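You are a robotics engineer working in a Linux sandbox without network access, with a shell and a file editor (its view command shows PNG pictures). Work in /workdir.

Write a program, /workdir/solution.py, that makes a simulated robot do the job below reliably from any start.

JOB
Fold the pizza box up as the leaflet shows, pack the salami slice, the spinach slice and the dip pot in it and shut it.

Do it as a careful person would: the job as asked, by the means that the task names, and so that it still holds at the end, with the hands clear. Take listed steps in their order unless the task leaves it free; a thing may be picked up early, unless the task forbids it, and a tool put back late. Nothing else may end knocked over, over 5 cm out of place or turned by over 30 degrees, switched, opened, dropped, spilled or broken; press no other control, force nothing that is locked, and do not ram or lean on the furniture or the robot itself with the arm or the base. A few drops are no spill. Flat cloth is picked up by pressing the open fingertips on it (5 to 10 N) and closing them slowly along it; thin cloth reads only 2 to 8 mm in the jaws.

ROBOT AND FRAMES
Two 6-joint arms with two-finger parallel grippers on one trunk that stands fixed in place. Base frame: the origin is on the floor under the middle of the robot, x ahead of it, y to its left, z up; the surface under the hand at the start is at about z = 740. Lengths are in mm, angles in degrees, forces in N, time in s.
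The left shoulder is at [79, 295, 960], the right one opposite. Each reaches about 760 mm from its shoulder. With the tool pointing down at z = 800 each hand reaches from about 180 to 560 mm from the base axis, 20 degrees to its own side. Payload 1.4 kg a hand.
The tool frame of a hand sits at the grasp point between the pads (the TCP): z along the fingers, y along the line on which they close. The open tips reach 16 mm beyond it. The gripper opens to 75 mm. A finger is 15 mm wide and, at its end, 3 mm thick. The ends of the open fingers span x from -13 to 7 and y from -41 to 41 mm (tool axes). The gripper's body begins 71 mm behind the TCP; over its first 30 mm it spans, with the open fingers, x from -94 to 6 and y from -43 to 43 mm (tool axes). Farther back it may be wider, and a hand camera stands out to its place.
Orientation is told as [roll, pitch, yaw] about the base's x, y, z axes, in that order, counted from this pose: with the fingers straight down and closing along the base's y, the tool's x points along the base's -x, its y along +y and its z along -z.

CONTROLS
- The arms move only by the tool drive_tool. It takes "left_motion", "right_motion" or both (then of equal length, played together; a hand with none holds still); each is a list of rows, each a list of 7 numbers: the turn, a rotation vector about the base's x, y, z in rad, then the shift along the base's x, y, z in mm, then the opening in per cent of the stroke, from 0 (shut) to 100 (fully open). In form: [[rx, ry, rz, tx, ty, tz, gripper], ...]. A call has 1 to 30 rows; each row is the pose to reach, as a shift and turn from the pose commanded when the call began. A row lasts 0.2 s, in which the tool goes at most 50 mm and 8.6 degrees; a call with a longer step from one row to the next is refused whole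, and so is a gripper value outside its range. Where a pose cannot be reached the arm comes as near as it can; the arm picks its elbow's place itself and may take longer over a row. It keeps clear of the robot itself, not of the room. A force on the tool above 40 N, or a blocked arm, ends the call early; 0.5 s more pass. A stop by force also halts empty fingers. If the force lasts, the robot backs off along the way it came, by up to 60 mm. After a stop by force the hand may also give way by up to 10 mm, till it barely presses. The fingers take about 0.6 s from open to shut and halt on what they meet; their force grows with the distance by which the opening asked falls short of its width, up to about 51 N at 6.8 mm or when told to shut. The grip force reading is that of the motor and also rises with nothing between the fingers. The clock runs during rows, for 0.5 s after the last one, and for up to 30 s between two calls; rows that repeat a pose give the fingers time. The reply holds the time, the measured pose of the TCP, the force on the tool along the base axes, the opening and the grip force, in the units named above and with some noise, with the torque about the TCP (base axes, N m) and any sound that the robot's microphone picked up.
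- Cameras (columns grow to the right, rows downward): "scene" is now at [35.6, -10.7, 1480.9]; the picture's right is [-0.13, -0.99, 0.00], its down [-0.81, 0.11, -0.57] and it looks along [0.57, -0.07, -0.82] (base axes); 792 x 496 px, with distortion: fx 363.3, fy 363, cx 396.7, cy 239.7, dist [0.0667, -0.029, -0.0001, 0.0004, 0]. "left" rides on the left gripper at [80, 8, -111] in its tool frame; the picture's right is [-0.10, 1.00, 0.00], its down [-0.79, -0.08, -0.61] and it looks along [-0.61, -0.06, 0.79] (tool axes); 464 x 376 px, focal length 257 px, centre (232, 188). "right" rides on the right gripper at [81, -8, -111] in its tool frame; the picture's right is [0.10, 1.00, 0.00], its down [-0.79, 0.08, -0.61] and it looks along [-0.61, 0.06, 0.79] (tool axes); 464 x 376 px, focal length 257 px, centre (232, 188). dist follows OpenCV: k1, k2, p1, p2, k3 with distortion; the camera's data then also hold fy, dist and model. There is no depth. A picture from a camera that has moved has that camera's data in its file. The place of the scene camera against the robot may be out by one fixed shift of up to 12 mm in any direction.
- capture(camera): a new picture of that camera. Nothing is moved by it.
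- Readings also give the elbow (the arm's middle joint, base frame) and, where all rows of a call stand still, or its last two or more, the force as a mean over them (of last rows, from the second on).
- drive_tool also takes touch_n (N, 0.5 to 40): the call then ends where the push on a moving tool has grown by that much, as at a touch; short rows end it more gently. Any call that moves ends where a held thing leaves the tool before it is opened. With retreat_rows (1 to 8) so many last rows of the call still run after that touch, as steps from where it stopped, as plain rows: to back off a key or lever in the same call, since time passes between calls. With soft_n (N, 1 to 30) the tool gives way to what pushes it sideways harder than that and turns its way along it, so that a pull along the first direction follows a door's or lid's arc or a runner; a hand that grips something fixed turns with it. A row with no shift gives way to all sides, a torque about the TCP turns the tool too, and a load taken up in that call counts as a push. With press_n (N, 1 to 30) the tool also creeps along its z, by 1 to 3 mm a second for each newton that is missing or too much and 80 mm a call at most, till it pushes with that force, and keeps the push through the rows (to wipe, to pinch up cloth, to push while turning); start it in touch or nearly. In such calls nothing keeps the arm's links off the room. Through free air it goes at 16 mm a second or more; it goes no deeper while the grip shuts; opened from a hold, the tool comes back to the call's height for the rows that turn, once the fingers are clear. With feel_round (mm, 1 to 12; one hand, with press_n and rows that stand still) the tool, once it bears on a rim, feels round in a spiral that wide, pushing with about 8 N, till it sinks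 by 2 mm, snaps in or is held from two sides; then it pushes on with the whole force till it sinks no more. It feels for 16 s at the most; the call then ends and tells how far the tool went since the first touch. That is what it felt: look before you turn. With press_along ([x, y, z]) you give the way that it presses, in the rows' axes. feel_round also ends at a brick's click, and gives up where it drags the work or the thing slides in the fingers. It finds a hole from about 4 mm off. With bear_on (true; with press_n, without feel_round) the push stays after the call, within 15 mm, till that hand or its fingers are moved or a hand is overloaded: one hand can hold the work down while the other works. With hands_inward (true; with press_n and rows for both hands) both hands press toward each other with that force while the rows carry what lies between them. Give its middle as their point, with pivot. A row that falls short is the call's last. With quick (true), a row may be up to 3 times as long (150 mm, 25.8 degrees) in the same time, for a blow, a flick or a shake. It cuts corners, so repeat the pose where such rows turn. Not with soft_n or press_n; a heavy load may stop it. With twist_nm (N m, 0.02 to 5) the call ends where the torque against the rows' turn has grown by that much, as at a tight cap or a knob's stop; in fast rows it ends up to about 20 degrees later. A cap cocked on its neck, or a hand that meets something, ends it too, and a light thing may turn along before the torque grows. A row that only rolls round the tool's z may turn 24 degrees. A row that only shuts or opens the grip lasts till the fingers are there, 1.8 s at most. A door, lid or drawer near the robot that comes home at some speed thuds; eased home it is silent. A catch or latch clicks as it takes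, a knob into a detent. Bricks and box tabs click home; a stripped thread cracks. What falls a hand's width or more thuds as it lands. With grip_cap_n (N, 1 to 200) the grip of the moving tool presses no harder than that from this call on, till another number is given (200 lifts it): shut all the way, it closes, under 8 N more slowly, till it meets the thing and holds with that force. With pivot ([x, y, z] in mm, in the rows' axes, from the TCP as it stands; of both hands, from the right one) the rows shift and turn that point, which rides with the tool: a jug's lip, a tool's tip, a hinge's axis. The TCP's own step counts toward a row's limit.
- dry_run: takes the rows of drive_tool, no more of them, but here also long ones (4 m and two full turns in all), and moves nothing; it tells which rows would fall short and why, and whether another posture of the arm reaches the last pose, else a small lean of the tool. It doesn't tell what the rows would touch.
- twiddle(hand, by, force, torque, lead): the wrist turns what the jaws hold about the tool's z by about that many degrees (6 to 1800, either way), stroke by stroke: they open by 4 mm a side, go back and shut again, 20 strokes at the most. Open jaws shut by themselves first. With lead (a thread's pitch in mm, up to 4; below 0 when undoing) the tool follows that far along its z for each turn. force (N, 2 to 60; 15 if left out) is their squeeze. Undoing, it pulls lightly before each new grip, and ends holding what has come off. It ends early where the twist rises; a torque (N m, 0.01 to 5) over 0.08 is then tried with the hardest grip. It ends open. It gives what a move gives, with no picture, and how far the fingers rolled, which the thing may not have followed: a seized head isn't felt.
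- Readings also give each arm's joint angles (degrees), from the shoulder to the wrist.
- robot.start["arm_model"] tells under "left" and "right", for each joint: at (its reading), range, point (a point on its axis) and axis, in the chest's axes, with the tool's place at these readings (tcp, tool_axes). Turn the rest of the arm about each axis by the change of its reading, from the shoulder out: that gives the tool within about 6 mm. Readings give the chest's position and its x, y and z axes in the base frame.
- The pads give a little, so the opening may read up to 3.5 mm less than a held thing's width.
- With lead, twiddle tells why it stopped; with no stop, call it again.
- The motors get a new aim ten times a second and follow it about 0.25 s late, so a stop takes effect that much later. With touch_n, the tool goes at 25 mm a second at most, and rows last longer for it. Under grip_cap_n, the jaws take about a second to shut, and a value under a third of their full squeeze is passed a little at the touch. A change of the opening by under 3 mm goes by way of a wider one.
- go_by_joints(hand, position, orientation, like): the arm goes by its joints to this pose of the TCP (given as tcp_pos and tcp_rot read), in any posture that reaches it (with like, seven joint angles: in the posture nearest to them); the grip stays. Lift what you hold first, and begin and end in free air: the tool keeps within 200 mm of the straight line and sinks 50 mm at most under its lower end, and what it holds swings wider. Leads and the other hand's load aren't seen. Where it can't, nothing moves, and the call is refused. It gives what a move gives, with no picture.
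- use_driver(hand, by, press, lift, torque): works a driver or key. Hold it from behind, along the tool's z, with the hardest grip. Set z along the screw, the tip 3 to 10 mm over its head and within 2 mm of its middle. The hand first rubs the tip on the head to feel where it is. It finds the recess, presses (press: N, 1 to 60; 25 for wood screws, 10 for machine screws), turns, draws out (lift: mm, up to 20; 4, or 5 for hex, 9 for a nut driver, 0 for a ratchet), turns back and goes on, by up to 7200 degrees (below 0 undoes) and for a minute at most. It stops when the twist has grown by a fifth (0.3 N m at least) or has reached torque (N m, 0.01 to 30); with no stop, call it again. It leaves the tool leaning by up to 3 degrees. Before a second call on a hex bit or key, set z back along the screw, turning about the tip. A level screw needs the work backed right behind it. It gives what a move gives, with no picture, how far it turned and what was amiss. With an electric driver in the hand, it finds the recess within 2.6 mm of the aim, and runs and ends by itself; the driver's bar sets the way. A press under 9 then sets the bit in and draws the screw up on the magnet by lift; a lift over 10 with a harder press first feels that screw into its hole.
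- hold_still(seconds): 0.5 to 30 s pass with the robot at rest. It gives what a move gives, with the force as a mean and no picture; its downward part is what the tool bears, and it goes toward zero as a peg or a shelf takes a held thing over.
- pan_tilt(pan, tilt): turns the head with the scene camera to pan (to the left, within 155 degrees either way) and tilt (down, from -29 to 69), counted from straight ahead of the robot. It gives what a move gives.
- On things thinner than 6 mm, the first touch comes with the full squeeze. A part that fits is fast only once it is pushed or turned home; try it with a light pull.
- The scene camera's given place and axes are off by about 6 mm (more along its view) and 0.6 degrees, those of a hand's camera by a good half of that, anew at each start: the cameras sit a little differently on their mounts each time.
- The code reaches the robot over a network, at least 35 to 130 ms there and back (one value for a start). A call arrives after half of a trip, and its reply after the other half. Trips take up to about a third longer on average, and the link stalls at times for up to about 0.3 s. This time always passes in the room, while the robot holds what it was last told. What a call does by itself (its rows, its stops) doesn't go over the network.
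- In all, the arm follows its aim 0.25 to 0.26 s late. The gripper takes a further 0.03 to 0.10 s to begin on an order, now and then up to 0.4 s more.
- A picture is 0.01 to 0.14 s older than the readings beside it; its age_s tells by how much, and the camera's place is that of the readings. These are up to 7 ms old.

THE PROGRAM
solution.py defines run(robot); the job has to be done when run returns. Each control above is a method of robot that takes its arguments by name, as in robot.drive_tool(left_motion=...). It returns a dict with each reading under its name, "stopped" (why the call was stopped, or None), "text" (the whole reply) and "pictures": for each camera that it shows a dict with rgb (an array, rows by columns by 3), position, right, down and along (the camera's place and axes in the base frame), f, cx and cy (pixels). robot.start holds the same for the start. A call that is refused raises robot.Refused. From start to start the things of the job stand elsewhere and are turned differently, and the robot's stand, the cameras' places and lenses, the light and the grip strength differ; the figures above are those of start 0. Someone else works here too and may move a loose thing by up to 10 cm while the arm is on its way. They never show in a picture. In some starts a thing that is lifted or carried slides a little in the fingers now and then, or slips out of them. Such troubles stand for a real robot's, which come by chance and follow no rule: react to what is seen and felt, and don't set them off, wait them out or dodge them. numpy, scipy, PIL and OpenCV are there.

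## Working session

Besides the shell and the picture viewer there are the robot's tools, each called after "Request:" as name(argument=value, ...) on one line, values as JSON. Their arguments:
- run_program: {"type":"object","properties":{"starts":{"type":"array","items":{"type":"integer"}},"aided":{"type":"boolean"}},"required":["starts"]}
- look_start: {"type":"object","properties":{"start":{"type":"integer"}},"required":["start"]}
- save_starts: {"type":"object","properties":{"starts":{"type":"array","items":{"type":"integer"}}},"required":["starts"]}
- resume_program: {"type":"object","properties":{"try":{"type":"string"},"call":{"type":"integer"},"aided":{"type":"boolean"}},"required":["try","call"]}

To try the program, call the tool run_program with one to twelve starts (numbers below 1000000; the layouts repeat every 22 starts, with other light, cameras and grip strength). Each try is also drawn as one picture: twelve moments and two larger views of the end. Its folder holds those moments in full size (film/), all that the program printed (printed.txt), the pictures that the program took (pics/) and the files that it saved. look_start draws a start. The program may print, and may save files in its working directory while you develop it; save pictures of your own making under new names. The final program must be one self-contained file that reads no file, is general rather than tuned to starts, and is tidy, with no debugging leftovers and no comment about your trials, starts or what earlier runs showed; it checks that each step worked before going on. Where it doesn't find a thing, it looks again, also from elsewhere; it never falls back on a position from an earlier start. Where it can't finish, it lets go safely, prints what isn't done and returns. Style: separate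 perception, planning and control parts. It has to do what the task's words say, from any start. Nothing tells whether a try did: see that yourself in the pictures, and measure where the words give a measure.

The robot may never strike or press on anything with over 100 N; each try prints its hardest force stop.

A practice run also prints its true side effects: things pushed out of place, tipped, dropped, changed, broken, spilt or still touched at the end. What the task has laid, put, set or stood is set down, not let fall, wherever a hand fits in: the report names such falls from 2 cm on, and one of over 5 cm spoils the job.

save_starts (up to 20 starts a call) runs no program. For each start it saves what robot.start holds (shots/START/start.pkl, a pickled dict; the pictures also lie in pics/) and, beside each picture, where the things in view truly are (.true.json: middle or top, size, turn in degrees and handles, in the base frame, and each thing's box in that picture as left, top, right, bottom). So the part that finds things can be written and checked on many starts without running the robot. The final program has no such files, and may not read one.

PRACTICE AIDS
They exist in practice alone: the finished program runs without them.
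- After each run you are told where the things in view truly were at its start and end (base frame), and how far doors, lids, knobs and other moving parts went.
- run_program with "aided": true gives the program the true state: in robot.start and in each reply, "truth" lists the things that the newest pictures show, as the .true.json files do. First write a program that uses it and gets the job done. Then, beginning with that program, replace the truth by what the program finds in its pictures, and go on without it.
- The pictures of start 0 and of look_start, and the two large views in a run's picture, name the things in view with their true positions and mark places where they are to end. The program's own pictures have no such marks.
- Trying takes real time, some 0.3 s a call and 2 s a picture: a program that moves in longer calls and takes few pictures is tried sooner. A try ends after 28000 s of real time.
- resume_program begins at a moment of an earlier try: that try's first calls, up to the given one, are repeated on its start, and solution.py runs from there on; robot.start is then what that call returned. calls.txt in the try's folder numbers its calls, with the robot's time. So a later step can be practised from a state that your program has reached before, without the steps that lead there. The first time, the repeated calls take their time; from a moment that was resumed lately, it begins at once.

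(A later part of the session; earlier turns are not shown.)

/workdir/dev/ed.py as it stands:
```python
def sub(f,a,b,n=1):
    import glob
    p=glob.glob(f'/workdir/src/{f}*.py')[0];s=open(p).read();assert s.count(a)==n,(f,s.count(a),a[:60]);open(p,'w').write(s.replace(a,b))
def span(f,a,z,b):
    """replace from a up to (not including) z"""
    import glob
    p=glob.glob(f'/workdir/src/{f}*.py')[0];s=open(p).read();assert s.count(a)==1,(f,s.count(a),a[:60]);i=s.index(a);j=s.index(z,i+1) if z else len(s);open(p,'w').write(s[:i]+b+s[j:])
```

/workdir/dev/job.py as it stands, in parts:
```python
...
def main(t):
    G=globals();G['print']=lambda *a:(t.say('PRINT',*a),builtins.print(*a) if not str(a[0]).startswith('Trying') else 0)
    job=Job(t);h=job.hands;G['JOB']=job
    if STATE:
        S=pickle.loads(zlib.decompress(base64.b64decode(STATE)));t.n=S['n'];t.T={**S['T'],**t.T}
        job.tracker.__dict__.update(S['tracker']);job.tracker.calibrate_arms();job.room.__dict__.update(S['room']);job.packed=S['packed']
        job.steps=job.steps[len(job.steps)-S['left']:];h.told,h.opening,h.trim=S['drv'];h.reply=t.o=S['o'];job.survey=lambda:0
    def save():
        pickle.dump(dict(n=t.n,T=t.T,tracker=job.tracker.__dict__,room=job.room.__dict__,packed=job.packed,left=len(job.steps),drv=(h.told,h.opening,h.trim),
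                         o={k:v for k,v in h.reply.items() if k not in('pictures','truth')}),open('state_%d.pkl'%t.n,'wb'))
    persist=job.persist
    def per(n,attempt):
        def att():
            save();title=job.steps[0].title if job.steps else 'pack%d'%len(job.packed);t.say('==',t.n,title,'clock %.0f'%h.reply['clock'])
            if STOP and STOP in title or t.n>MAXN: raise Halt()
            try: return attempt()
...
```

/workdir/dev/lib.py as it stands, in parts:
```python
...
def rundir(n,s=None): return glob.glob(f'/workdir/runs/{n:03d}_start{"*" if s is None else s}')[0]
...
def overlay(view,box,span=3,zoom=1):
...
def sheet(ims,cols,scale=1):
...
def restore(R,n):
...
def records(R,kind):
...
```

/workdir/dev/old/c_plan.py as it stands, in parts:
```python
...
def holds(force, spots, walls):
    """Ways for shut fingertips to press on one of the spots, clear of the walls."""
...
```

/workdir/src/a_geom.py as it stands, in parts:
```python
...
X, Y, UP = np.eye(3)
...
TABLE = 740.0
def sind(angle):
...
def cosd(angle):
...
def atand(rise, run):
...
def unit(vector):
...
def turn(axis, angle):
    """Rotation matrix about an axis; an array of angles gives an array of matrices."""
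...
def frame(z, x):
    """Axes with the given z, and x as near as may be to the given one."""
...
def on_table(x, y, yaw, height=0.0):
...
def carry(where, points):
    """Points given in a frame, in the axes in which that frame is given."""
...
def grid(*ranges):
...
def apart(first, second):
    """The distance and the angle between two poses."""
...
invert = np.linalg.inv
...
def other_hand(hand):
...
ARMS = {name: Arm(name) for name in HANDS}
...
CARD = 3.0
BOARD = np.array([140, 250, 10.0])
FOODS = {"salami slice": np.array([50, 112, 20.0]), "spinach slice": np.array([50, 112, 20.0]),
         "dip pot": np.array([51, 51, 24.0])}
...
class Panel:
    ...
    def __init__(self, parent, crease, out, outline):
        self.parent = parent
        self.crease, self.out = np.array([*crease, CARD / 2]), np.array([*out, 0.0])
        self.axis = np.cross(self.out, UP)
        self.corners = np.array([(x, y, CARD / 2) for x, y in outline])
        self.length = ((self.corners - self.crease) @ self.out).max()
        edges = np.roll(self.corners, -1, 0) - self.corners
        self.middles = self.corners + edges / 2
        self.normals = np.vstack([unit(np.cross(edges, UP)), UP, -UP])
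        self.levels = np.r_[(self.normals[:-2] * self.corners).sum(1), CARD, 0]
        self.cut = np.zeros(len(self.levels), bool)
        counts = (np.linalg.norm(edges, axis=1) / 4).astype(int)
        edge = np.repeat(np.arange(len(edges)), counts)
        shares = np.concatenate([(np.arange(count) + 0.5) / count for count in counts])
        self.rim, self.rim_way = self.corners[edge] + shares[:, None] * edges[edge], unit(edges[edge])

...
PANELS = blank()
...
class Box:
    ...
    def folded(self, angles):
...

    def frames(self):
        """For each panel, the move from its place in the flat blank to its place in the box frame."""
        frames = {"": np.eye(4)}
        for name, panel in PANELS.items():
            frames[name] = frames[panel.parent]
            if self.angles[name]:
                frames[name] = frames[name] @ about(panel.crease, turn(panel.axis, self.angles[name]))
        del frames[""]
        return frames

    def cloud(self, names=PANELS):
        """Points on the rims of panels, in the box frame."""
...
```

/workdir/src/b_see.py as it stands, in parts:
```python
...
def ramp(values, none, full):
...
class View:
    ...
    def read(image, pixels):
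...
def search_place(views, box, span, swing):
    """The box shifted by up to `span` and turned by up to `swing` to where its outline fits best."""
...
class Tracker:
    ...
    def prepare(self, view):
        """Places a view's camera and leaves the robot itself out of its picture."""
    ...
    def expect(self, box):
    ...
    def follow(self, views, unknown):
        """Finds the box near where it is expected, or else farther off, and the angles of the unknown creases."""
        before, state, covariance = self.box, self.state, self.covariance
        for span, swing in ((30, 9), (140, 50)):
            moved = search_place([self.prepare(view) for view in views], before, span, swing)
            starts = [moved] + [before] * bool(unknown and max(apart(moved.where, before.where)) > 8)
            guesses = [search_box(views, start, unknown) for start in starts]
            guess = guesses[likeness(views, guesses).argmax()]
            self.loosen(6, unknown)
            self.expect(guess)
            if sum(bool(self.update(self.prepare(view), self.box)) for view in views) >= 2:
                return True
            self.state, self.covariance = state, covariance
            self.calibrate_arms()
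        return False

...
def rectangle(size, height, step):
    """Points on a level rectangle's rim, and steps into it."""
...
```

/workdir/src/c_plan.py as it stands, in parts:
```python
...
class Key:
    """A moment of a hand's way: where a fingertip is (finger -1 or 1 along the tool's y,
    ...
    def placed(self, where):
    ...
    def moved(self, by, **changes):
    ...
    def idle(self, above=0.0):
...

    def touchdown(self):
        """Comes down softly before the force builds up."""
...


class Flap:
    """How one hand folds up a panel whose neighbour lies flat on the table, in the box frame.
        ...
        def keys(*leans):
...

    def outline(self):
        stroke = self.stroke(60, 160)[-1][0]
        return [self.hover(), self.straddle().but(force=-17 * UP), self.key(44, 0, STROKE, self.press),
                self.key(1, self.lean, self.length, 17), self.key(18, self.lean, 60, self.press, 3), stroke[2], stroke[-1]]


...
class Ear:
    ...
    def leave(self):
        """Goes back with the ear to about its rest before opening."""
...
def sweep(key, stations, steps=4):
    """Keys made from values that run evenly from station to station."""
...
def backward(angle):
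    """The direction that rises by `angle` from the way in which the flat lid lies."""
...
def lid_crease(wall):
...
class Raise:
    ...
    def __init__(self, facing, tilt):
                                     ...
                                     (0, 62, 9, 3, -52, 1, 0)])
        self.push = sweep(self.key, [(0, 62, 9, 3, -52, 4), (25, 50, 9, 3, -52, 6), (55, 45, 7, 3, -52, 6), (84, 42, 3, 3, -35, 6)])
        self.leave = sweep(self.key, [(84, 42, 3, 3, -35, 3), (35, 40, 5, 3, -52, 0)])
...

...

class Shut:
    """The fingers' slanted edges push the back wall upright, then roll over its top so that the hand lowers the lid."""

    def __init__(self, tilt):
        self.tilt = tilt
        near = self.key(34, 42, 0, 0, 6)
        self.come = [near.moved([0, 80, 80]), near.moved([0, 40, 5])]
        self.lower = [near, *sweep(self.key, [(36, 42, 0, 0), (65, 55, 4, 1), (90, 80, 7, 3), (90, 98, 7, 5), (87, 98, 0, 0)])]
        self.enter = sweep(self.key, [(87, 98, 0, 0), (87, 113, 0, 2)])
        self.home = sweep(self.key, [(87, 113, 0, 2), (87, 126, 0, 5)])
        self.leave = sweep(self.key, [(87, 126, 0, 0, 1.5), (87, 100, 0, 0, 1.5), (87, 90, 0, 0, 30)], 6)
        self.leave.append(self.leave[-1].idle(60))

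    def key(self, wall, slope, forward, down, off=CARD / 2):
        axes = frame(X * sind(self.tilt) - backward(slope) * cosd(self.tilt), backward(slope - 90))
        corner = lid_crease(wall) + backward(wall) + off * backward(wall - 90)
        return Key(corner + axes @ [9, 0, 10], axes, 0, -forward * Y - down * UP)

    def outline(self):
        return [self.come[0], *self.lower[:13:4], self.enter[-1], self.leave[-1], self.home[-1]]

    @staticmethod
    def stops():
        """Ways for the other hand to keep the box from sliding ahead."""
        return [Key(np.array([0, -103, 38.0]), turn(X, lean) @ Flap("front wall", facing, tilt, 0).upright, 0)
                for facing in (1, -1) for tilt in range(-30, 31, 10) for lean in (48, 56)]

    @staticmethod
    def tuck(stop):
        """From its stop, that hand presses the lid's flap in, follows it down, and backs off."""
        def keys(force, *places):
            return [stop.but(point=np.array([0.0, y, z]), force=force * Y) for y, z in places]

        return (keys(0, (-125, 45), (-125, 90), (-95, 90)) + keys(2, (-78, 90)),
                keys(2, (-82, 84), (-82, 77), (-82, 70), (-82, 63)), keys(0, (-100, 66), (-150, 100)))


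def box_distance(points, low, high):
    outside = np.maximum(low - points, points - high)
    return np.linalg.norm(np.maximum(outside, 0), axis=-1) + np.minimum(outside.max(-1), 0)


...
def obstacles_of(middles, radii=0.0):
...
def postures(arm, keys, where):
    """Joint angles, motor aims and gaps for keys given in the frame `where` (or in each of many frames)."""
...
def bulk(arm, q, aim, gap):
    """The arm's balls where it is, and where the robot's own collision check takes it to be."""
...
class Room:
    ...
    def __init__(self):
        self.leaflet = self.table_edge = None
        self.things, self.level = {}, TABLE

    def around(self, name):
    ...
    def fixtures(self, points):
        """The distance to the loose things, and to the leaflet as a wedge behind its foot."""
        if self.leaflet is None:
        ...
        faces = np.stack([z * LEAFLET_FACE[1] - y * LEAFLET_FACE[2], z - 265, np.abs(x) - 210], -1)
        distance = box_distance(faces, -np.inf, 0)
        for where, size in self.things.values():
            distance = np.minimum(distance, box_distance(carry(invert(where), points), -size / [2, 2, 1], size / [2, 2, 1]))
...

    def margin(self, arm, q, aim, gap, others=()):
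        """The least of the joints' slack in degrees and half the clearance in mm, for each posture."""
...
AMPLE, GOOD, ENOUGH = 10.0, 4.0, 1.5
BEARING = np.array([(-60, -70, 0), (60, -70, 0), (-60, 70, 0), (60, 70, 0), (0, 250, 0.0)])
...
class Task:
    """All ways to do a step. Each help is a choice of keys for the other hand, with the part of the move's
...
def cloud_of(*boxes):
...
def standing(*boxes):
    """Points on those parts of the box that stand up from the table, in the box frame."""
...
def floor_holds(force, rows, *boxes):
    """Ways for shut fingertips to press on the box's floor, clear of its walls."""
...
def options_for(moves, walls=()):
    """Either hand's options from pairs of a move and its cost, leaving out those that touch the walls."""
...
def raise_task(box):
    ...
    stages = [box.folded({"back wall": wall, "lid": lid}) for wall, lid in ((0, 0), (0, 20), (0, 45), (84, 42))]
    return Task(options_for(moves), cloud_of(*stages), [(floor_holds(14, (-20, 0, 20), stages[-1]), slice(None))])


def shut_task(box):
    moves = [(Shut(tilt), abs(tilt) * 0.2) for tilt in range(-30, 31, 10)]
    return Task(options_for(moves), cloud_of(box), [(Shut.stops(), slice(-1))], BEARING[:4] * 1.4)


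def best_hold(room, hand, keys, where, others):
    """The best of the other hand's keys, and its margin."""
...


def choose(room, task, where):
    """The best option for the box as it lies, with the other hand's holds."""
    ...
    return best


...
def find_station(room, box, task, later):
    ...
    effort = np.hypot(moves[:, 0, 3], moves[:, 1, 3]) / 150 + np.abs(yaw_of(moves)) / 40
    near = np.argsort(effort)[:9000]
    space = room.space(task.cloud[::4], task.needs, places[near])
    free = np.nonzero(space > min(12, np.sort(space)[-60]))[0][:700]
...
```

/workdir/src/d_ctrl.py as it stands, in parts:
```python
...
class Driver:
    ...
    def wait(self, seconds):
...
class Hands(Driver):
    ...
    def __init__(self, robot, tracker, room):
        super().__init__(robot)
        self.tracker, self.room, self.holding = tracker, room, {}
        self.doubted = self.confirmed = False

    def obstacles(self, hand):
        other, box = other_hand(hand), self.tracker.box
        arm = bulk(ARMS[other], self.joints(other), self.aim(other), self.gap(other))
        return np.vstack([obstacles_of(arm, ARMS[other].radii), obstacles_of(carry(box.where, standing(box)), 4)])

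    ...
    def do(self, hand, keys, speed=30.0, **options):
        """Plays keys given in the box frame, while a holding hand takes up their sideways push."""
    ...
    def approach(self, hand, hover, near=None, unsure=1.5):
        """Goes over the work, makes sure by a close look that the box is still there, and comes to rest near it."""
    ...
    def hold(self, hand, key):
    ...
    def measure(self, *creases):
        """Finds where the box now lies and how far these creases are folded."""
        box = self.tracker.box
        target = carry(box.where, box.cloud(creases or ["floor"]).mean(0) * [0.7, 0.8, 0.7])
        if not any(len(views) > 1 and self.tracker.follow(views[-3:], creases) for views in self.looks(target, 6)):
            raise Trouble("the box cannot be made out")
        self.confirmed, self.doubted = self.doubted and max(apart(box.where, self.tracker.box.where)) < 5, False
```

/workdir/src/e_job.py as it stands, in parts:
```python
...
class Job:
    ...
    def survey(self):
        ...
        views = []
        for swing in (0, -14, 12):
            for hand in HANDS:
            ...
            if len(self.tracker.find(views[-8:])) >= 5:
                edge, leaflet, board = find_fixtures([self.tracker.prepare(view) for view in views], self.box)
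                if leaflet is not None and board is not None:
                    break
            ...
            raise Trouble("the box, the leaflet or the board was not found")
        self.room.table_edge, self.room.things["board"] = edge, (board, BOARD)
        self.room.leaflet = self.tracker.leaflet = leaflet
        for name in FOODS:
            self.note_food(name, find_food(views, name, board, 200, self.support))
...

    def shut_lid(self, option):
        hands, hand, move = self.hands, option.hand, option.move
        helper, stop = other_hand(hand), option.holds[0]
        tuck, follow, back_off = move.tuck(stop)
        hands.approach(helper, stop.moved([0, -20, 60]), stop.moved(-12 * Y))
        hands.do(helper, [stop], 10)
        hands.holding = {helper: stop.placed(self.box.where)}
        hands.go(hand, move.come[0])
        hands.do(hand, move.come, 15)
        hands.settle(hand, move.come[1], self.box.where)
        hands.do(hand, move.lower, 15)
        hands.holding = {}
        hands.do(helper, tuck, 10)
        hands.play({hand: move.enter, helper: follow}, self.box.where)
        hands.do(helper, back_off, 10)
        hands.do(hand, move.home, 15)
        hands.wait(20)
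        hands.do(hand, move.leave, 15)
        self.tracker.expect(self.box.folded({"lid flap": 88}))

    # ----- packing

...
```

```bash
cd /workdir/dev; cat > /tmp/e.py <<'E'
from ed import *
sub('c','''        self.leaflet = self.table_edge = None
        self.things, self.level = {}, TABLE
''','''        self.leaflet = self.corner = self.depth = None
        self.things, self.level = {}, TABLE

    def furnish(self, corner, leaflet, board):
        """Walls stand at the table's right end, and no nearer than behind the leaflet and the board."""
        self.corner, self.leaflet, self.things["board"] = corner, leaflet, (board, BOARD)
        backs = np.vstack([carry(leaflet, grid([-210, 210], [190], [0])), carry(board, rectangle(BOARD, 0, 5)[0])])
        self.depth = carry(invert(corner), backs)[:, 1].max() + 10
''')
sub('c','''        """The distance to the loose things, and to the leaflet as a wedge behind its foot."""''',
'''        """The distance to the walls, to the loose things, and to the leaflet as a wedge behind its foot."""''')
sub('c','''        distance = box_distance(faces, -np.inf, 0)
''','''        distance = np.minimum(box_distance(faces, -np.inf, 0), ([10, self.depth] - carry(invert(self.corner), points)[..., :2]).min(-1))
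''')
sub('c','self.table_edge','self.corner',2)
sub('e','''                edge, leaflet, board = find_fixtures''','''                corner, leaflet, board = find_fixtures''')
sub('e','''        self.room.table_edge, self.room.things["board"] = edge, (board, BOARD)
        self.room.leaflet = self.tracker.leaflet = leaflet
''','''        self.room.furnish(corner, leaflet, board)
        self.tracker.leaflet = leaflet
''')
sub('e','if leaflet is not None and board is not None:','if leaflet is not None:')
sub('e','for swing in (0, -14, 12):','for swing in (0, 12, -8):')
sub('c','''    near = np.argsort(effort)[:9000]
''','''    effort += 6 * ramp((places[:, :3, 1] * unit(room.things["board"][0][:3, 3] - places[:, :3, 3])).sum(1), -0.3, 0.5)
    near = np.argsort(effort)[:9000]
''')
sub('c','''[(0, 62, 9, 3, -52, 4), (25, 50, 9, 3, -52, 6), (55, 45, 7, 3, -52, 6), (84, 42, 3, 3, -35, 6)]''','''[(0, 62, 9, 3, -52, 5), (25, 50, 9, 3, -52, 8), (55, 45, 7, 3, -52, 9), (84, 42, 3, 3, -35, 9)]''')
sub('c','floor_holds(14, (-20, 0, 20), stages[-1])','floor_holds(22, (-20, 0, 20), stages[-1])')
E
./py /tmp/e.py
cat > nopack.py <<'E'
def extra(t,job):
    job.packed={n:np.eye(4) for n in FOODS}
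E
./mk from=74_2/775 x=nopack stop=pack3
python3 - <<'E'
s=open('/workdir/dev/job.py').read()
if 'table_edge' not in s:
    s=s.replace("job.packed=S['packed']\n","job.packed=S['packed']\n        if 'table_edge' in S['room'] and job.room.corner is None: job.room.furnish(on_table(628,-425,-45),job.room.leaflet,job.room.things['board'][0])\n")
    open('/workdir/dev/job.py','w').write(s)
E
./mk from=74_2/775 x=nopack stop=pack3
```

```text
(no output)
```

Request:
resume_program(try="074_start2", call=775, aided=true)

```text
start 2: the program ran to its end; ended at 1879 s after 64 calls; force stops 1, the hardest at 40 N; side effects: none; picture: runs/075_start2/film.png
truly, at the start (base frame, mm): pizza box middle [393.0, 113.0, 741.0], turned 47.0 degrees; salami slice middle [577.0, -106.0, 760.0], turned -117.0 degrees; pizza box inside top [391.0, 114.0, 743.0], turned 47.0 degrees; spinach slice middle [655.0, -151.0, 760.0], turned -123.0 degrees; dip pot middle [734.0, -191.0, 762.0], turned -110.0 degrees; pizza box left front ear middle [402.0, -56.0, 741.0], turned to -0.0 degrees (shut 90.0, open 0.0); pizza box left back ear middle [225.0, 111.0, 741.0], turned to 0.0 degrees (shut 90.0, open 0.0); pizza box left side middle [313.0, 28.0, 741.0], turned to 0.0 degrees (shut 90.0, open 0.0); pizza box back wall middle [304.0, 196.0, 741.0], turned to -0.0 degrees (shut 90.0, open 0.0); pizza box left lid wing middle [144.0, 200.0, 741.0], turned to 0.0 degrees (shut 90.0, open 0.0); pizza box inner wall middle [521.0, -8.0, 741.0], turned to 0.0 degrees (shut 90.0, open 0.0); pizza box wall top middle [501.0, 10.0, 741.0], turned to -0.0 degrees (shut 90.0, open 0.0); pizza box front wall middle [481.0, 30.0, 741.0], turned to -0.0 degrees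 (shut 90.0, open 0.0); pizza box lid middle [220.0, 275.0, 741.0], turned to 0.0 degrees (shut 90.0, open 0.0); pizza box right back ear middle [384.0, 280.0, 741.0], turned to 0.0 degrees (shut 90.0, open 0.0); pizza box right side middle [472.0, 197.0, 741.0], turned to 0.0 degrees (shut 90.0, open 0.0)
truly, at the end (base frame, mm): pizza box middle [330.0, 57.0, 741.0], turned 9.0 degrees; salami slice middle [577.0, -106.0, 760.0], turned -117.0 degrees; pizza box inside top [330.0, 58.0, 743.0], turned 9.0 degrees; spinach slice middle [655.0, -151.0, 760.0], turned -123.0 degrees; dip pot middle [734.0, -191.0, 762.0], turned -110.0 degrees; pizza box lid flap middle [294.0, 278.0, 944.0], turned to 55.8 degrees (shut 90.0, open 0.0); pizza box lid middle [300.0, 239.0, 847.0], turned to 24.1 degrees (shut 90.0, open 0.0); pizza box right lid wing middle [389.0, 238.0, 860.0], turned to 89.9 degrees (shut 90.0, open 0.0); pizza box left lid wing middle [217.0, 211.0, 860.0], turned to 91.8 degrees (shut 90.0, open 0.0); pizza box back wall middle [311.0, 172.0, 755.0], turned to 34.5 degrees (shut 90.0, open 0.0); pizza box right back ear middle [378.0, 162.0, 767.0], turned to 83.9 degrees (shut 90.0, open 0.0); pizza box left back ear middle [251.0, 139.0, 767.0], turned to 87.9 degrees (shut 90.0, open 0.0); pizza box right side middle [421.0, 71.0, 766.0], turned to 88.6 degrees (shut 90.0, open 0.0); pizza box left side middle [239.0, 42.0, 766.0], turned to 88.9 degrees (shut 90.0, open 0.0); pizza box leaflet middle [606.0, 340.0, 873.0], turned -40.0 degrees; pizza box wall top middle [345.0, -36.0, 791.0], turned to 78.8 degrees (shut 90.0, open 0.0)
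truly, parts that move: pizza box left front ear turns from 90 (shut) to 0 (open) degrees: -0 at the start, -0 to 89.8 on the way, 89.6 at the end; pizza box left back ear turns from 90 (shut) to 0 (open) degrees: 0 at the start, 0 to 90.3 on the way, 87.9 at the end; pizza box left side turns from 90 (shut) to 0 (open) degrees: 0 at the start, 0 to 88.9 on the way, 88.9 at the end; pizza box back wall turns from 90 (shut) to 0 (open) degrees: -0 at the start, -2.5 to 90.5 on the way, 34.5 at the end; pizza box left lid wing turns from 90 (shut) to 0 (open) degrees: 0 at the start, 0 to 163.5 on the way, 91.8 at the end; pizza box inner wall turns from 90 (shut) to 0 (open) degrees: 0 at the start, 0 to 100.2 on the way, 100.2 at the end; pizza box wall top turns from 90 (shut) to 0 (open) degrees: -0 at the start, -0 to 79.3 on the way, 78.8 at the end; pizza box front wall turns from 90 (shut) to 0 (open) degrees: -0 at the start, -0 to 89.5 on the way, 89.5 at the end
```

```bash
cd /workdir/dev; ./lg
```

```text
/workdir/runs/075_start2
0 pb=488,48,42 rlw=90 lf=55 llw=92 rbe=83 lbe=87 rs=89 ls=89 wt=79
== 775 raise the lid clock 1716
ST 7.7 330,60,10.0
SL left [-91.98204145  40.          31.49612702] 9 330,60,10.0
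776 l g24/0 F0,1,0 @-91,43,103 lfe=90 iw=100 fw=90 rfe=90
R 777 l76/95~1 err 1,1,0.2 wt 86(79) iw 88(100) rfe 82(90)
778 l g24/0 F0,-4,0 @-89,42,32
779 l g24/0 F0,8,1 @-90,45,25
780 l g24/0 F-1,8,1 @-90,45,26
781 l g24/0 F-1,1,-1 @-92,44,26
782 l g24/0 F0,0,0 @-91,43,26
783 l g2/51 F1,1,0 @-91,44,25
784 l g24/0 F0,0,-1 @-94,44,96 pb=333,58,10
785 l g75/0 F0,2,0 @-17,-15,143
787 l g75/0 F1,0,0 @42,90,106
M 788 l132/144~0 l166/201~1 err -1,2,0.5 wt 86(79) iw 88(100) rfe 82(90)
A left 7.1 cost 0.0 6s
789 l g75/0 F0,-1,0 @14,244,330
790 r g0/39 F-1,0,0 @-56,-20,73
R 791 r35/36~0 err -1,2,0.5 wt 86(79) iw 88(100) rfe 82(90)
792 r g0/39 F3,1,23 @-53,-19,2
793 l g0/39 F-1,-1,0 @-1,374,65
R 794 l114/114~0 err -1,2,0.5 wt 86(79) iw 88(100) rfe 82(90)
795 l g0/39 F-3,0,2 @-1,373,8 r g0/39 F2,1,23 @-53,-19,2
796 l g0/39 F0,-1,1 @-4,371,8
797 l g0/40 F-3,-3,2 @-5,370,8
798 l g0/40 F-1,-1,0 @-11,310,90 r g0/0 F0,-1,1 @-57,-14,14 pb=336,40,6/4 l=16 stopped in row 19 (right hand): the force on the tool passed its limit at 40 N (the readings are from after the stop); the commanded pose is now the measured one
PRINT Trying to raise the lid: a move ended early: stopped in row 19 (right hand): the force on the tool passed its limit at 40 N (the readings are from after the stop); the commanded pose is now the measured one.
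799 l g0/39 F0,-2,-1 @-20,363,163 pb=337,38,6/1 bw=-2
800 r g0/0 F-5,-2,1 @0,-46,66 pb=338,38,6 bw=0
801 r g0/0 F-1,0,-3 @-47,-336,316 l=4
802 l g75/0 F-2,0,1 @4,192,147
804 l g75/0 F0,-1,2 @-11,257,336
805 r g75/0 F0,0,0 @-41,68,165
M 806 l232/244~0 r189/212~2 err -1,1,0.5 wt 86(79) iw 88(100) bw 1(-0) l 3(4) rfe 82(90)
== 806 raise the lid clock 1789
ST 7.7 330,60,10.0
SL left [-92.37360868 -40.          31.48727743] 9 330,60,10.0
807 r g75/0 F0,0,0 @-48,-334,315
808 l g24/0 F0,1,0 @-96,-43,106
R 809 l98/106~0 err -0,0,0.5 wt 85(79) iw 88(100) rfe 82(90)
810 l g24/0 F0,0,2 @-94,-45,37
811 l g24/0 F-2,4,1 @-92,-40,30
812 l g24/0 F2,-5,-1 @-91,-41,32
813 l g24/0 F0,0,0 @-92,-41,31
814 l g2/50 F1,0,0 @-92,-40,32 pb=338,38,7
815 l g24/0 F0,1,-2 @-89,-40,100 pb=330,56,9 l=5
816 l g75/0 F0,-1,0 @-30,-15,148
818 l g75/0 F1,0,0 @40,84,114
M 819 l100/112~0 l143/184~6 err 0,3,0.5 wt 85(79) iw 88(100) rfe 82(90)
A left 7.2 cost 0.0 6s
820 l g75/0 F0,0,0 @7,240,336
821 r g0/39 F0,-1,1 @-40,-19,62
R 822 r50/55~1 err -1,2,0.4 wt 85(79) iw 88(100) rfe 82(90)
823 r g0/39 F-2,-2,28 @-42,-20,1
824 l g0/36 F0,0,-1 @-4,366,70
R 825 l113/127~2 err -1,2,0.4 iw 88(100) rfe 82(90)
826 l g0/36 F-2,-4,2 @-5,366,11 r g0/39 F0,-1,26 @-43,-19,2
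827 l g0/36 F-1,-1,0 @-3,369,10
828 l g0/36 F0,-1,-1 @-3,369,8
829 l g0/35 F-1,2,1 @3,167,37 r g0/39 F-1,-3,26 @-43,-19,2 bw=8 l=54
830 l g0/36 F0,1,3 @3,152,11 r g0/39 F1,-1,27 @-43,-19,2
831 l g0/35 F-3,6,2 @2,97,55 r g0/40 F0,-7,27 @-42,-19,2 pb=330,57,9 lbe=90 bw=90 l=24 rbe=90
832 l g0/36 F0,-1,-1 @-2,269,121 r g0/39 F1,-2,27 @-43,-20,2 lbe=88 lf=56
833 r g0/39 F-5,-2,0 @-47,-22,58
834 l g0/36 F1,2,0 @8,238,335 bw=34 rbe=84
835 r g75/0 F1,1,0 @-16,84,242
837 r g75/0 F0,0,0 @-60,-354,313
838 l g74/0 F2,0,2 @15,224,229
M 839 r183/247~0 l53/82~2 err -1,2,0.4 wt 85(79) iw 88(100) bw 32(34) l 27(24) rfe 82(90)
== 839 pack3 clock 1879
```

```bash
cd /workdir/dev; cat > /tmp/e.py <<'E'
from ed import *
sub('c','floor_holds(22, (-20, 0, 20), stages[-1])','floor_holds(17, (-20, 0, 20), stages[-1])')
E
./py /tmp/e.py; ./mk from=75_2/839 max=840
```

```text
(no output)
```

Request:
resume_program(try="075_start2", call=839, aided=true)

```text
start 2: the program ran to its end; ended at 1905 s after 10 calls; force stops 1, the hardest at 40 N; side effects: none; picture: runs/076_start2/film.png
truly, at the start (base frame, mm): pizza box middle [393.0, 113.0, 741.0], turned 47.0 degrees; salami slice middle [577.0, -106.0, 760.0], turned -117.0 degrees; pizza box inside top [391.0, 114.0, 743.0], turned 47.0 degrees; spinach slice middle [655.0, -151.0, 760.0], turned -123.0 degrees; dip pot middle [734.0, -191.0, 762.0], turned -110.0 degrees; pizza box left front ear middle [402.0, -56.0, 741.0], turned to -0.0 degrees (shut 90.0, open 0.0); pizza box left back ear middle [225.0, 111.0, 741.0], turned to 0.0 degrees (shut 90.0, open 0.0); pizza box left side middle [313.0, 28.0, 741.0], turned to 0.0 degrees (shut 90.0, open 0.0); pizza box back wall middle [304.0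, 196.0, 741.0], turned to -0.0 degrees (shut 90.0, open 0.0); pizza box left lid wing middle [144.0, 200.0, 741.0], turned to 0.0 degrees (shut 90.0, open 0.0); pizza box inner wall middle [521.0, -8.0, 741.0], turned to 0.0 degrees (shut 90.0, open 0.0); pizza box wall top middle [501.0, 10.0, 741.0], turned to -0.0 degrees (shut 90.0, open 0.0); pizza box front wall middle [481.0, 30.0, 741.0], turned to -0.0 degrees (shut 90.0, open 0.0); pizza box lid middle [220.0, 275.0, 741.0], turned to 0.0 degrees (shut 90.0, open 0.0); pizza box right back ear middle [384.0, 280.0, 741.0], turned to 0.0 degrees (shut 90.0, open 0.0); pizza box right side middle [472.0, 197.0, 741.0], turned to 0.0 degrees (shut 90.0, open 0.0)
truly, at the end (base frame, mm): pizza box middle [330.0, 57.0, 741.0], turned 9.0 degrees; salami slice middle [577.0, -106.0, 760.0], turned -117.0 degrees; pizza box inside top [330.0, 58.0, 743.0], turned 9.0 degrees; spinach slice middle [655.0, -151.0, 760.0], turned -123.0 degrees; dip pot middle [734.0, -191.0, 762.0], turned -110.0 degrees; pizza box lid flap middle [294.0, 278.0, 944.0], turned to 55.8 degrees (shut 90.0, open 0.0); pizza box left lid wing middle [217.0, 211.0, 860.0], turned to 91.8 degrees (shut 90.0, open 0.0); pizza box left side middle [239.0, 42.0, 766.0], turned to 88.9 degrees (shut 90.0, open 0.0); pizza box left back ear middle [251.0, 139.0, 767.0], turned to 87.9 degrees (shut 90.0, open 0.0); pizza box lid middle [300.0, 239.0, 847.0], turned to 24.1 degrees (shut 90.0, open 0.0); pizza box back wall middle [311.0, 172.0, 755.0], turned to 34.5 degrees (shut 90.0, open 0.0); pizza box wall top middle [345.0, -36.0, 791.0], turned to 78.8 degrees (shut 90.0, open 0.0); pizza box inner wall middle [344.0, -32.0, 768.0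], turned to 100.2 degrees (shut 90.0, open 0.0); pizza box front wall middle [345.0, -39.0, 766.0], turned to 89.5 degrees (shut 90.0, open 0.0); pizza box right lid wing middle [389.0, 238.0, 860.0], turned to 89.9 degrees (shut 90.0, open 0.0); pizza box right back ear middle [378.0, 162.0, 767.0], turned to 83.9 degrees (shut 90.0, open 0.0)
truly, parts that move: pizza box left front ear turns from 90 (shut) to 0 (open) degrees: -0 at the start, -0 to 89.6 on the way, 89.6 at the end; pizza box left back ear turns from 90 (shut) to 0 (open) degrees: 0 at the start, 0 to 90.3 on the way, 87.9 at the end; pizza box left side turns from 90 (shut) to 0 (open) degrees: 0 at the start, 0 to 88.9 on the way, 88.9 at the end; pizza box back wall turns from 90 (shut) to 0 (open) degrees: -0 at the start, -2.5 to 90.5 on the way, 34.5 at the end; pizza box left lid wing turns from 90 (shut) to 0 (open) degrees: 0 at the start, 0 to 91.9 on the way, 91.8 at the end; pizza box inner wall turns from 90 (shut) to 0 (open) degrees: 0 at the start, 0 to 100.2 on the way, 100.2 at the end; pizza box wall top turns from 90 (shut) to 0 (open) degrees: -0 at the start, -0 to 79 on the way, 78.8 at the end; pizza box front wall turns from 90 (shut) to 0 (open) degrees: -0 at the start, -0 to 89.5 on the way, 89.5 at the end
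```

```bash
cd /workdir/dev; ./lg
```

```text
/workdir/runs/076_start2
0 pb=330,57,9 lf=56 l=24 rlw=90 llw=92 bw=34 rbe=84 lbe=88 rs=89 ls=89 wt=79
== 839 pack3 clock 1879
A left 12.6 cost 0.0 0s
840 l g74/0 F0,0,0 @6,238,334 lfe=90 iw=100 fw=90 rfe=90
841 r g0/38 F-1,-1,0 @8,-123,90
R 842 r27/77~0 err -1,2,0.4 wt 85(79) iw 88(100) rfe 82(90)
PRINT Trying to shut the lid: the box is not where it was.
843 r g0/38 F-1,1,-1 @14,-187,140
844 r g0/38 F0,0,0 @-59,-353,319
845 l g74/0 F-1,0,0 @-13,136,198
847 l g74/0 F0,0,-1 @7,238,334
848 r g74/0 F1,0,1 @-111,48,188
M 849 l182/205~0 r248/328~1 err -0,1,0.4 wt 85(79) iw 88(100) bw 34(34) l 25(24) rfe 82(90)
== 849 pack3 clock 1905
```

```bash
cd /workdir/dev; ./mk from=75_2/839 max=860; cat > /tmp/t.py <<'E'
from lib import *
ims=[]
for n,t,views,a in records(rundir(76),'refine'):
    v=views()[0];ims.append(overlay(v,t.box))
for n,t,views,a in records(rundir(76),'follow'):
    for v in views(): ims.append(overlay(v,t.box))
sheet(ims,3,0.9)
E
./py /tmp/t.py
```

```text
(no output)
```

Request:
resume_program(try="075_start2", call=839, aided=true)

```text
start 2: the program ran to its end; ended at 2055 s after 45 calls; force stops 0; side effects: none; picture: runs/077_start2/film.png
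truly, at the start (base frame, mm): pizza box middle [393.0, 113.0, 741.0], turned 47.0 degrees; salami slice middle [577.0, -106.0, 760.0], turned -117.0 degrees; pizza box inside top [391.0, 114.0, 743.0], turned 47.0 degrees; spinach slice middle [655.0, -151.0, 760.0], turned -123.0 degrees; dip pot middle [734.0, -191.0, 762.0], turned -110.0 degrees; pizza box left front ear middle [402.0, -56.0, 741.0], turned to -0.0 degrees (shut 90.0, open 0.0); pizza box left back ear middle [225.0, 111.0, 741.0], turned to 0.0 degrees (shut 90.0, open 0.0); pizza box left side middle [313.0, 28.0, 741.0], turned to 0.0 degrees (shut 90.0, open 0.0); pizza box back wall middle [304.0, 196.0, 741.0], turned to -0.0 degrees (shut 90.0, open 0.0); pizza box left lid wing middle [144.0, 200.0, 741.0], turned to 0.0 degrees (shut 90.0, open 0.0); pizza box inner wall middle [521.0, -8.0, 741.0], turned to 0.0 degrees (shut 90.0, open 0.0); pizza box wall top middle [501.0, 10.0, 741.0], turned to -0.0 degrees (shut 90.0, open 0.0); pizza box front wall middle [481.0, 30.0, 741.0], turned to -0.0 degrees (shut 90.0, open 0.0); pizza box lid middle [220.0, 275.0, 741.0], turned to 0.0 degrees (shut 90.0, open 0.0); pizza box right back ear middle [384.0, 280.0, 741.0], turned to 0.0 degrees (shut 90.0, open 0.0); pizza box right side middle [472.0, 197.0, 741.0], turned to 0.0 degrees (shut 90.0, open 0.0)
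truly, at the end (base frame, mm): pizza box middle [305.0, -43.0, 741.0], turned -9.0 degrees; salami slice middle [577.0, -106.0, 760.0], turned -117.0 degrees; pizza box inside top [305.0, -41.0, 743.0], turned -9.0 degrees; spinach slice middle [655.0, -151.0, 760.0], turned -123.0 degrees; dip pot middle [734.0, -191.0, 762.0], turned -110.0 degrees; pizza box left lid wing middle [234.0, 64.0, 867.0], turned to 91.7 degrees (shut 90.0, open 0.0); pizza box lid middle [323.0, 70.0, 867.0], turned to 53.6 degrees (shut 90.0, open 0.0); pizza box lid flap middle [318.0, 36.0, 965.0], turned to 56.0 degrees (shut 90.0, open 0.0); pizza box left back ear middle [256.0, 60.0, 766.0], turned to 87.8 degrees (shut 90.0, open 0.0); pizza box back wall middle [323.0, 69.0, 759.0], turned to 46.4 degrees (shut 90.0, open 0.0); pizza box left side middle [214.0, -28.0, 766.0], turned to 89.0 degrees (shut 90.0, open 0.0); pizza box right lid wing middle [406.0, 37.0, 867.0], turned to 89.7 degrees (shut 90.0, open 0.0); pizza box right back ear middle [384.0, 41.0, 766.0], turned to 85.8 degrees (shut 90.0, open 0.0); pizza box right side middle [396.0, -57.0, 766.0], turned to 89.0 degrees (shut 90.0, open 0.0); pizza box wall top middle [290.0, -135.0, 791.0], turned to 78.4 degrees (shut 90.0, open 0.0); pizza box inner wall middle [291.0, -131.0, 768.0], turned to 100.5 degrees (shut 90.0, open 0.0)
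truly, parts that move: pizza box left front ear turns from 90 (shut) to 0 (open) degrees: -0 at the start, -0 to -0 on the way, -0 at the end; pizza box left back ear turns from 90 (shut) to 0 (open) degrees: 0 at the start, 0 to 90.1 on the way, 87.8 at the end; pizza box left side turns from 90 (shut) to 0 (open) degrees: 0 at the start, 0 to 89.1 on the way, 89 at the end; pizza box back wall turns from 90 (shut) to 0 (open) degrees: -0 at the start, -0 to 90.5 on the way, 46.4 at the end; pizza box left lid wing turns from 90 (shut) to 0 (open) degrees: 0 at the start, 0 to 91.8 on the way, 91.7 at the end; pizza box inner wall turns from 90 (shut) to 0 (open) degrees: 0 at the start, 0 to 100.5 on the way, 100.5 at the end; pizza box wall top turns from 90 (shut) to 0 (open) degrees: -0 at the start, -0 to 78.8 on the way, 78.4 at the end; pizza box front wall turns from 90 (shut) to 0 (open) degrees: -0 at the start, -0 to 89.6 on the way, 89.5 at the end
```

```bash
cd /workdir/dev; ./lg | tail -n +15
```

```text
== 849 pack3 clock 1904
A left 12.9 cost 0.0 0s
850 r g0/39 F-2,1,1 @2,-122,87
R 851 r23/71~0 err -1,1,0.4 wt 85(79) iw 88(100) rfe 82(90)
852 r g0/40 F-1,-1,1 @7,-115,29
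853 r g0/39 F4,1,-3 @5,-114,33
854 r g0/39 F1,0,-1 @5,-114,33
855 r g0/39 F1,0,0 @4,-114,33
856 r g0/39 F1,1,-2 @4,-114,34
857 r g0/39 F-1,0,2 @4,-101,34
858 l g0/39 F-3,-1,1 @1,221,96 pb=330,55,10 bw=36 l=29
859 l g0/39 F-1,1,1 @1,180,20 r g0/39 F1,0,-1 @2,-99,34 bw=42 l=30 rbe=85
860 l g0/40 F2,-1,0 @1,183,16 l=28
861 l g0/39 F1,0,0 @0,121,41 r g0/40 F1,-1,0 @2,-98,36 pb=332,51,10 lbe=90 bw=90 l=62 rbe=90 lf=55
862 r g0/39 F0,-3,-1 @1,-75,83 bw=89 lf=67
863 l g0/39 F-2,6,10 @0,125,58 r g0/40 F-1,-4,1 @2,-82,52 bw=90 wt=78 l=70 lf=70
864 r g0/39 F-3,0,0 @-1,-137,93 pb=334,46,10 l=76 lf=43
865 l g0/39 F-2,4,10 @1,123,53 l=87 lf=31
866 pb=334,45,10 lf=26
867 l g0/39 F0,0,-2 @2,154,95 pb=334,43,10 lbe=88 bw=61 l=58 rbe=87 lf=43
868 r g0/39 F-1,1,0 @-66,-338,316
869 l g75/0 F0,-1,1 @-29,118,175 pb=311,-54,-14/10 bw=62 l=60
871 l g75/0 F1,0,1 @-14,236,143 pb=312,-54,-13 bw=53 l=55 lf=44
873 l g75/0 F0,0,1 @-89,335,334
874 r g75/0 F-1,0,0 @-22,7,170 bw=52 l=54
876 r g75/0 F0,1,0 @70,-236,314
877 l g75/0 F0,0,1 @-96,194,145 rbe=86
879 l g75/0 F0,0,-1 @-88,334,336
880 r g75/0 F0,-2,2 @60,93,150 pb=305,-43,-9 bw=40 l=58 rbe=85 lf=67
882 r g75/0 F0,0,1 @63,-250,316 bw=46 l=54 lf=56
883 l g75/0 F2,1,1 @-94,145,142 rbe=86
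TROUBLE the box cannot be made out
== 884 pack3 clock 2055
```

View /tmp/a.png

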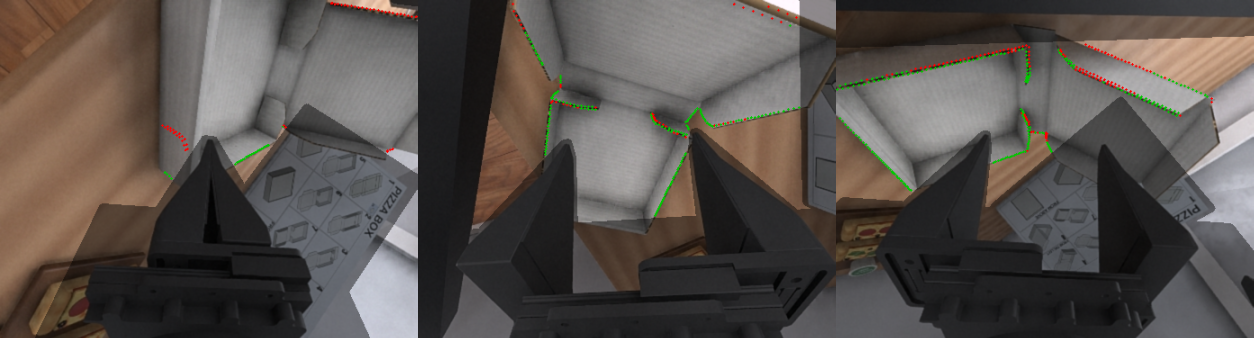

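```bash
cd /workdir/dev; cat > /tmp/e.py <<'E'
from ed import *
span('c','class Shut:','def box_distance','''class Shut:
    """The fingers' slanted edges push the back wall upright and roll onto its top, where they keep it by friction."""

    def __init__(self, tilt):
        self.tilt = tilt
        near = self.key(34, 42, 0, 0, 6)
        self.come = [near.moved([0, 150, 60]), near.moved([0, 110, 5])]
        self.push = [near, *sweep(self.key, [(36, 42, 0, 0), (65, 55, 4, 1), (90, 80, 7, 3), (90, 98, 7, 5), (87, 98, 0, 3)])]
        self.leave = sweep(self.key, [(87, 98, 0, 0, 1.5), (87, 90, 0, 0, 30)], 6)
        self.leave.append(self.leave[-1].idle(60))

    def key(self, wall, slope, forward, down, off=CARD / 2):
        axes = frame(X * sind(self.tilt) - backward(slope) * cosd(self.tilt), backward(slope - 90))
        corner = lid_crease(wall) + backward(wall) + off * backward(wall - 90)
        return Key(corner + axes @ [9, 0, 10], axes, 0, -forward * Y - down * UP)

    def outline(self):
        return [*self.come, *self.push[::4], self.leave[-1]]


class Tuck:
    """The hand first keeps the box from sliding ahead. Then one fingertip lowers the lid,
    while the other bends its flap in till that has passed behind the front wall."""

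    HINGE, LENGTH = lid_crease(93), PANELS["lid"].length

    def __init__(self, facing, tilt, lean):
        self.wall = Flap("front wall", facing, tilt, 0)
        self.stop = Key(np.array([0, -103, 38.0]), turn(X, lean) @ self.wall.upright, 0)
        self.come = [self.stop.moved([0, -25, 0]), self.stop.moved([0, -50, 60]), self.key(42, 24, 56).moved([0, -80, -20])]
        self.catch = [self.key(42, 24, 56), *sweep(self.key, [(42, 24, 56), (24, 38, 40), (22, 30, 28)])]
        self.enter = sweep(self.key, [(22, 30, 28, 0), (22, 16, 24, 0.5), (22, -5, 24, 3), (10, -5, 24, 3)], 6)
        self.home = sweep(self.key, [(10, -5, 24, 3), (9, 12, 12, 0), (0, 20, -10, 0), (-2, 20, -12, 0)], 6)

    def key(self, rise, beyond, below, push=0.0):
        """The inner tip on the lid, which rises by that angle; the outer tip that far beyond and below the lid's end."""
        along, normal = backward(180 - rise), backward(90 - rise)
        inner = self.HINGE + (self.LENGTH - 22) * along + CARD / 2 * normal
        across = inner - (self.HINGE + (self.LENGTH + beyond) * along - below * normal)
        axes = turn(X, atand(across[2], across[1])) @ self.wall.upright
        return Key(inner, axes, np.linalg.norm(across), -push * along, self.wall.inner)

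    def outline(self):
        return [self.stop, self.come[-1], self.catch[0], self.catch[-1], self.enter[-1], self.home[-1]]


''')
sub('c','''    def touchdown(self):''','''    def outline(self):
        return [self]

    def touchdown(self):''')
sub('c','''    return Task(options_for(moves), cloud_of(box), [(Shut.stops(), slice(-1))], BEARING[:4] * 1.4)''',
'''    tucks = [Tuck(facing, tilt, lean) for facing in (1, -1) for tilt in range(-30, 31, 10) for lean in (48, 56)]
    return Task(options_for(moves), cloud_of(box), [(tucks, slice(-1))], BEARING[:4] * 1.4)''')
span('c','def best_hold','def choose','''def best_hold(room, hand, holds, where, others):
    """The best of the other hand's holds, and its margin."""
    stages = list(zip(*(hold.outline() for hold in holds)))
    margins = np.min([room.margins(hand, keys, where, others) for keys in stages], 0)
    margins = np.minimum(margins, room.margins(hand, [key.idle(70) for key in stages[0]], where))
    best = np.argmax(np.minimum(margins, AMPLE + 2) - [5 * np.hypot(*key.axes[:2, 2]) for key in stages[0]])
    return holds[best], margins[best]


''')
span('e','    def shut_lid','    # ----- packing','''    def shut_lid(self, option):
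        hands, hand, move = self.hands, option.hand, option.move
        helper, tuck = other_hand(hand), option.holds[0]
        hands.approach(helper, tuck.come[1], tuck.stop.moved(-12 * Y))
        hands.do(helper, [tuck.stop], 10)
        hands.holding = {helper: tuck.stop.placed(self.box.where)}
        hands.approach(hand, *move.come)
        hands.do(hand, move.push, 15)
        hands.holding = {}
        hands.do(helper, tuck.come + tuck.catch, 15)
        hands.do(helper, tuck.enter[:12], 8)
        hands.do(helper, tuck.enter[12:], 8)
        hands.do(helper, tuck.home[:6], 8)
        hands.do(helper, tuck.home[6:], 8)
        hands.wait(20)
        hands.do(hand, move.leave, 15)
        hands.do(helper, [tuck.home[-1].idle(above) for above in (5, 10, 20, 70)], 15)
        self.tracker.expect(self.box.folded({"lid flap": 88}))

''')
sub('d','''        self.tracker, self.room, self.holding = tracker, room, {}
''','''        self.tracker, self.room, self.holding, self.unknown = tracker, room, {}, ()
''')
sub('d','''        other, box = other_hand(hand), self.tracker.box
''','''        """The other arm and the box, whose creases may have sprung back if they have not been seen since."""
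        other, box = other_hand(hand), self.tracker.box
        shapes = [box.sprung(self.unknown, share) for share in np.linspace(0.4, 1, 7)]
''')
sub('d','standing(box)), 4)','standing(*shapes)), 4)')
sub('d','''        box = self.tracker.box
        target = carry(box.where, box.cloud(creases or ["floor"]).mean(0) * [0.7, 0.8, 0.7])
''','''        box, self.unknown = self.tracker.box, creases
        target = carry(box.where, box.cloud(creases or ["floor"]).mean(0) * [0.7, 0.8, 0.7])
''')
sub('d','''        self.confirmed, self.doubted = self.doubted and''','''        self.unknown = ()
        self.confirmed, self.doubted = self.doubted and''')
sub('a','''    def frames(self):''','''    def sprung(self, names, share):
        return self.folded({name: share * self.angles[name] for name in names})

    def frames(self):''')
sub('b','''            moved = search_place([self.prepare(view) for view in views], before, span, swing)
            starts = [moved] + [before] * bool(unknown and max(apart(moved.where, before.where)) > 8)
''','''            shapes = [before] + [before.sprung(unknown, 0.55)] * bool(unknown and span > 30)
            starts = [search_place([self.prepare(view) for view in views], shape, span, swing) for shape in shapes]
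            starts += [before] * bool(unknown and max(apart(starts[0].where, before.where)) > 8)
''')
E
./py /tmp/e.py
cat > nopack.py <<'E'
def extra(t,job):
    job.packed={n:np.eye(4) for n in FOODS}
    job.tracker.expect(job.box.folded({'right front ear':90,'left front ear':90,'wall top':79,'inner wall':100,'lid':24,'back wall':34}))
E
cat > /tmp/t.py <<'E'
from lib import *
t,room,S=restore(rundir(75),839)
o=choose(room,shut_task(t.box),t.box.where);print(o.hand,o.margin,o.move.tilt)
k=o.holds[0]
for q in k.outline(): print(q.point,round(q.gap),q.axes[:,2])
E
./py /tmp/t.py;./mk from=75_2/839 x=nopack max=845
```

```text
left -3.2723721226541755 20
[   0. -103.   38.] 0 [-0.34  0.7  -0.63]
[   0.   -105.08  139.61] 74 [-0.34  0.15 -0.93]
[  0.   -25.08 159.61] 74 [-0.34  0.15 -0.93]
[  0.   -55.24 112.32] 60 [-0.34  0.12 -0.93]
[  0.   -64.85  79.95] 31 [-0.34  0.68 -0.65]
[  0.   -67.52  46.3 ] 43 [-0.34 -0.2  -0.92]
```

```bash
cd /workdir/dev; cat > /tmp/e.py <<'E'
from ed import *
sub('c','(90, 80, 7, 3), (90, 98, 7, 5), (87, 98, 0, 3)])]','(90, 80, 7, 3), (90, 90, 7, 5), (88, 90, 2, 6)])]')
sub('c','[(87, 98, 0, 0, 1.5), (87, 90, 0, 0, 30)]','[(87, 90, 0, 0, 1.5), (87, 85, 0, 0, 30)]')
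span('c','        self.come = [self.stop.moved([0, -25, 0])','    def outline(self):\n        return [self.stop','''        self.catch = sweep(self.key, [(52, 20, 3, 69), (50, 20, 6, 68), (36, 18, 24, 60), (23, 14, 40, 48), (22, 10, 28, 28)])[3:]
        self.come = [self.stop.moved([0, -25, 0]), self.stop.moved([0, -50, 60]), self.catch[0].moved([0, -100, 0])]
        self.enter = sweep(self.key, [(22, 10, 28, 28, 0), (22, 18, 16, 25, 0.5), (22, 24, -5, 24, 3), (10, 24, -5, 24, 3)], 6)
        self.home = sweep(self.key, [(10, 24, -5, 24, 3), (10, 22, 20, 25, 0), (4, 22, 25, 25, 0), (-2, 22, 25, 25, 0)], 6)

    def key(self, rise, before, beyond, below, push=0.0):
        """The inner tip on the lid, which rises by that angle, before its end; the outer tip beyond and below that end."""
        along, normal = backward(180 - rise), backward(90 - rise)
        inner = self.HINGE + (self.LENGTH - before) * along + CARD / 2 * normal
        across = inner - (self.HINGE + (self.LENGTH + beyond) * along - below * normal)
        axes = turn(X, atand(across[2], across[1])) @ self.wall.upright
        return Key(inner, axes, np.linalg.norm(across), -push * along, self.wall.inner)

''')
E
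./py /tmp/e.py
cat > /tmp/t.py <<'E'
from lib import *
t,room,S=restore(rundir(75),839)
o=choose(room,shut_task(t.box),t.box.where);print(o.hand,o.margin,o.move.tilt)
k=o.holds[0];arm=ARMS[o.hand];sw=obstacles_of(bulk(arm,*postures(arm,o.keys[:-1],t.box.where)),arm.radii)
for q,m,m2 in zip(k.outline(),room.margins('right',k.outline(),t.box.where),room.margins('right',k.outline(),t.box.where,sw)): print(q.point,round(q.gap),q.axes[:,2],m.round(),m2.round())
E
./py /tmp/t.py;./mk from=75_2/839 x=nopack max=845
```

```text
left -8.872612426890463 20
[   0. -103.   38.] 0 [-0.34  0.7  -0.63] 21.0 21.0
[   0.   -110.01  176.65] 74 [-0.34  0.31 -0.89] 5.0 5.0
[  0.   -10.01 176.65] 74 [-0.34  0.31 -0.89] 2.0 -9.0
[  0.   -66.37 116.82] 48 [-0.34  0.26 -0.9 ] 13.0 12.0
[  0.   -62.88  79.61] 32 [-0.34  0.64 -0.68] 20.0 15.0
[  0.   -67.52  46.3 ] 54 [-0.34  0.49 -0.8 ] 21.0 21.0
```

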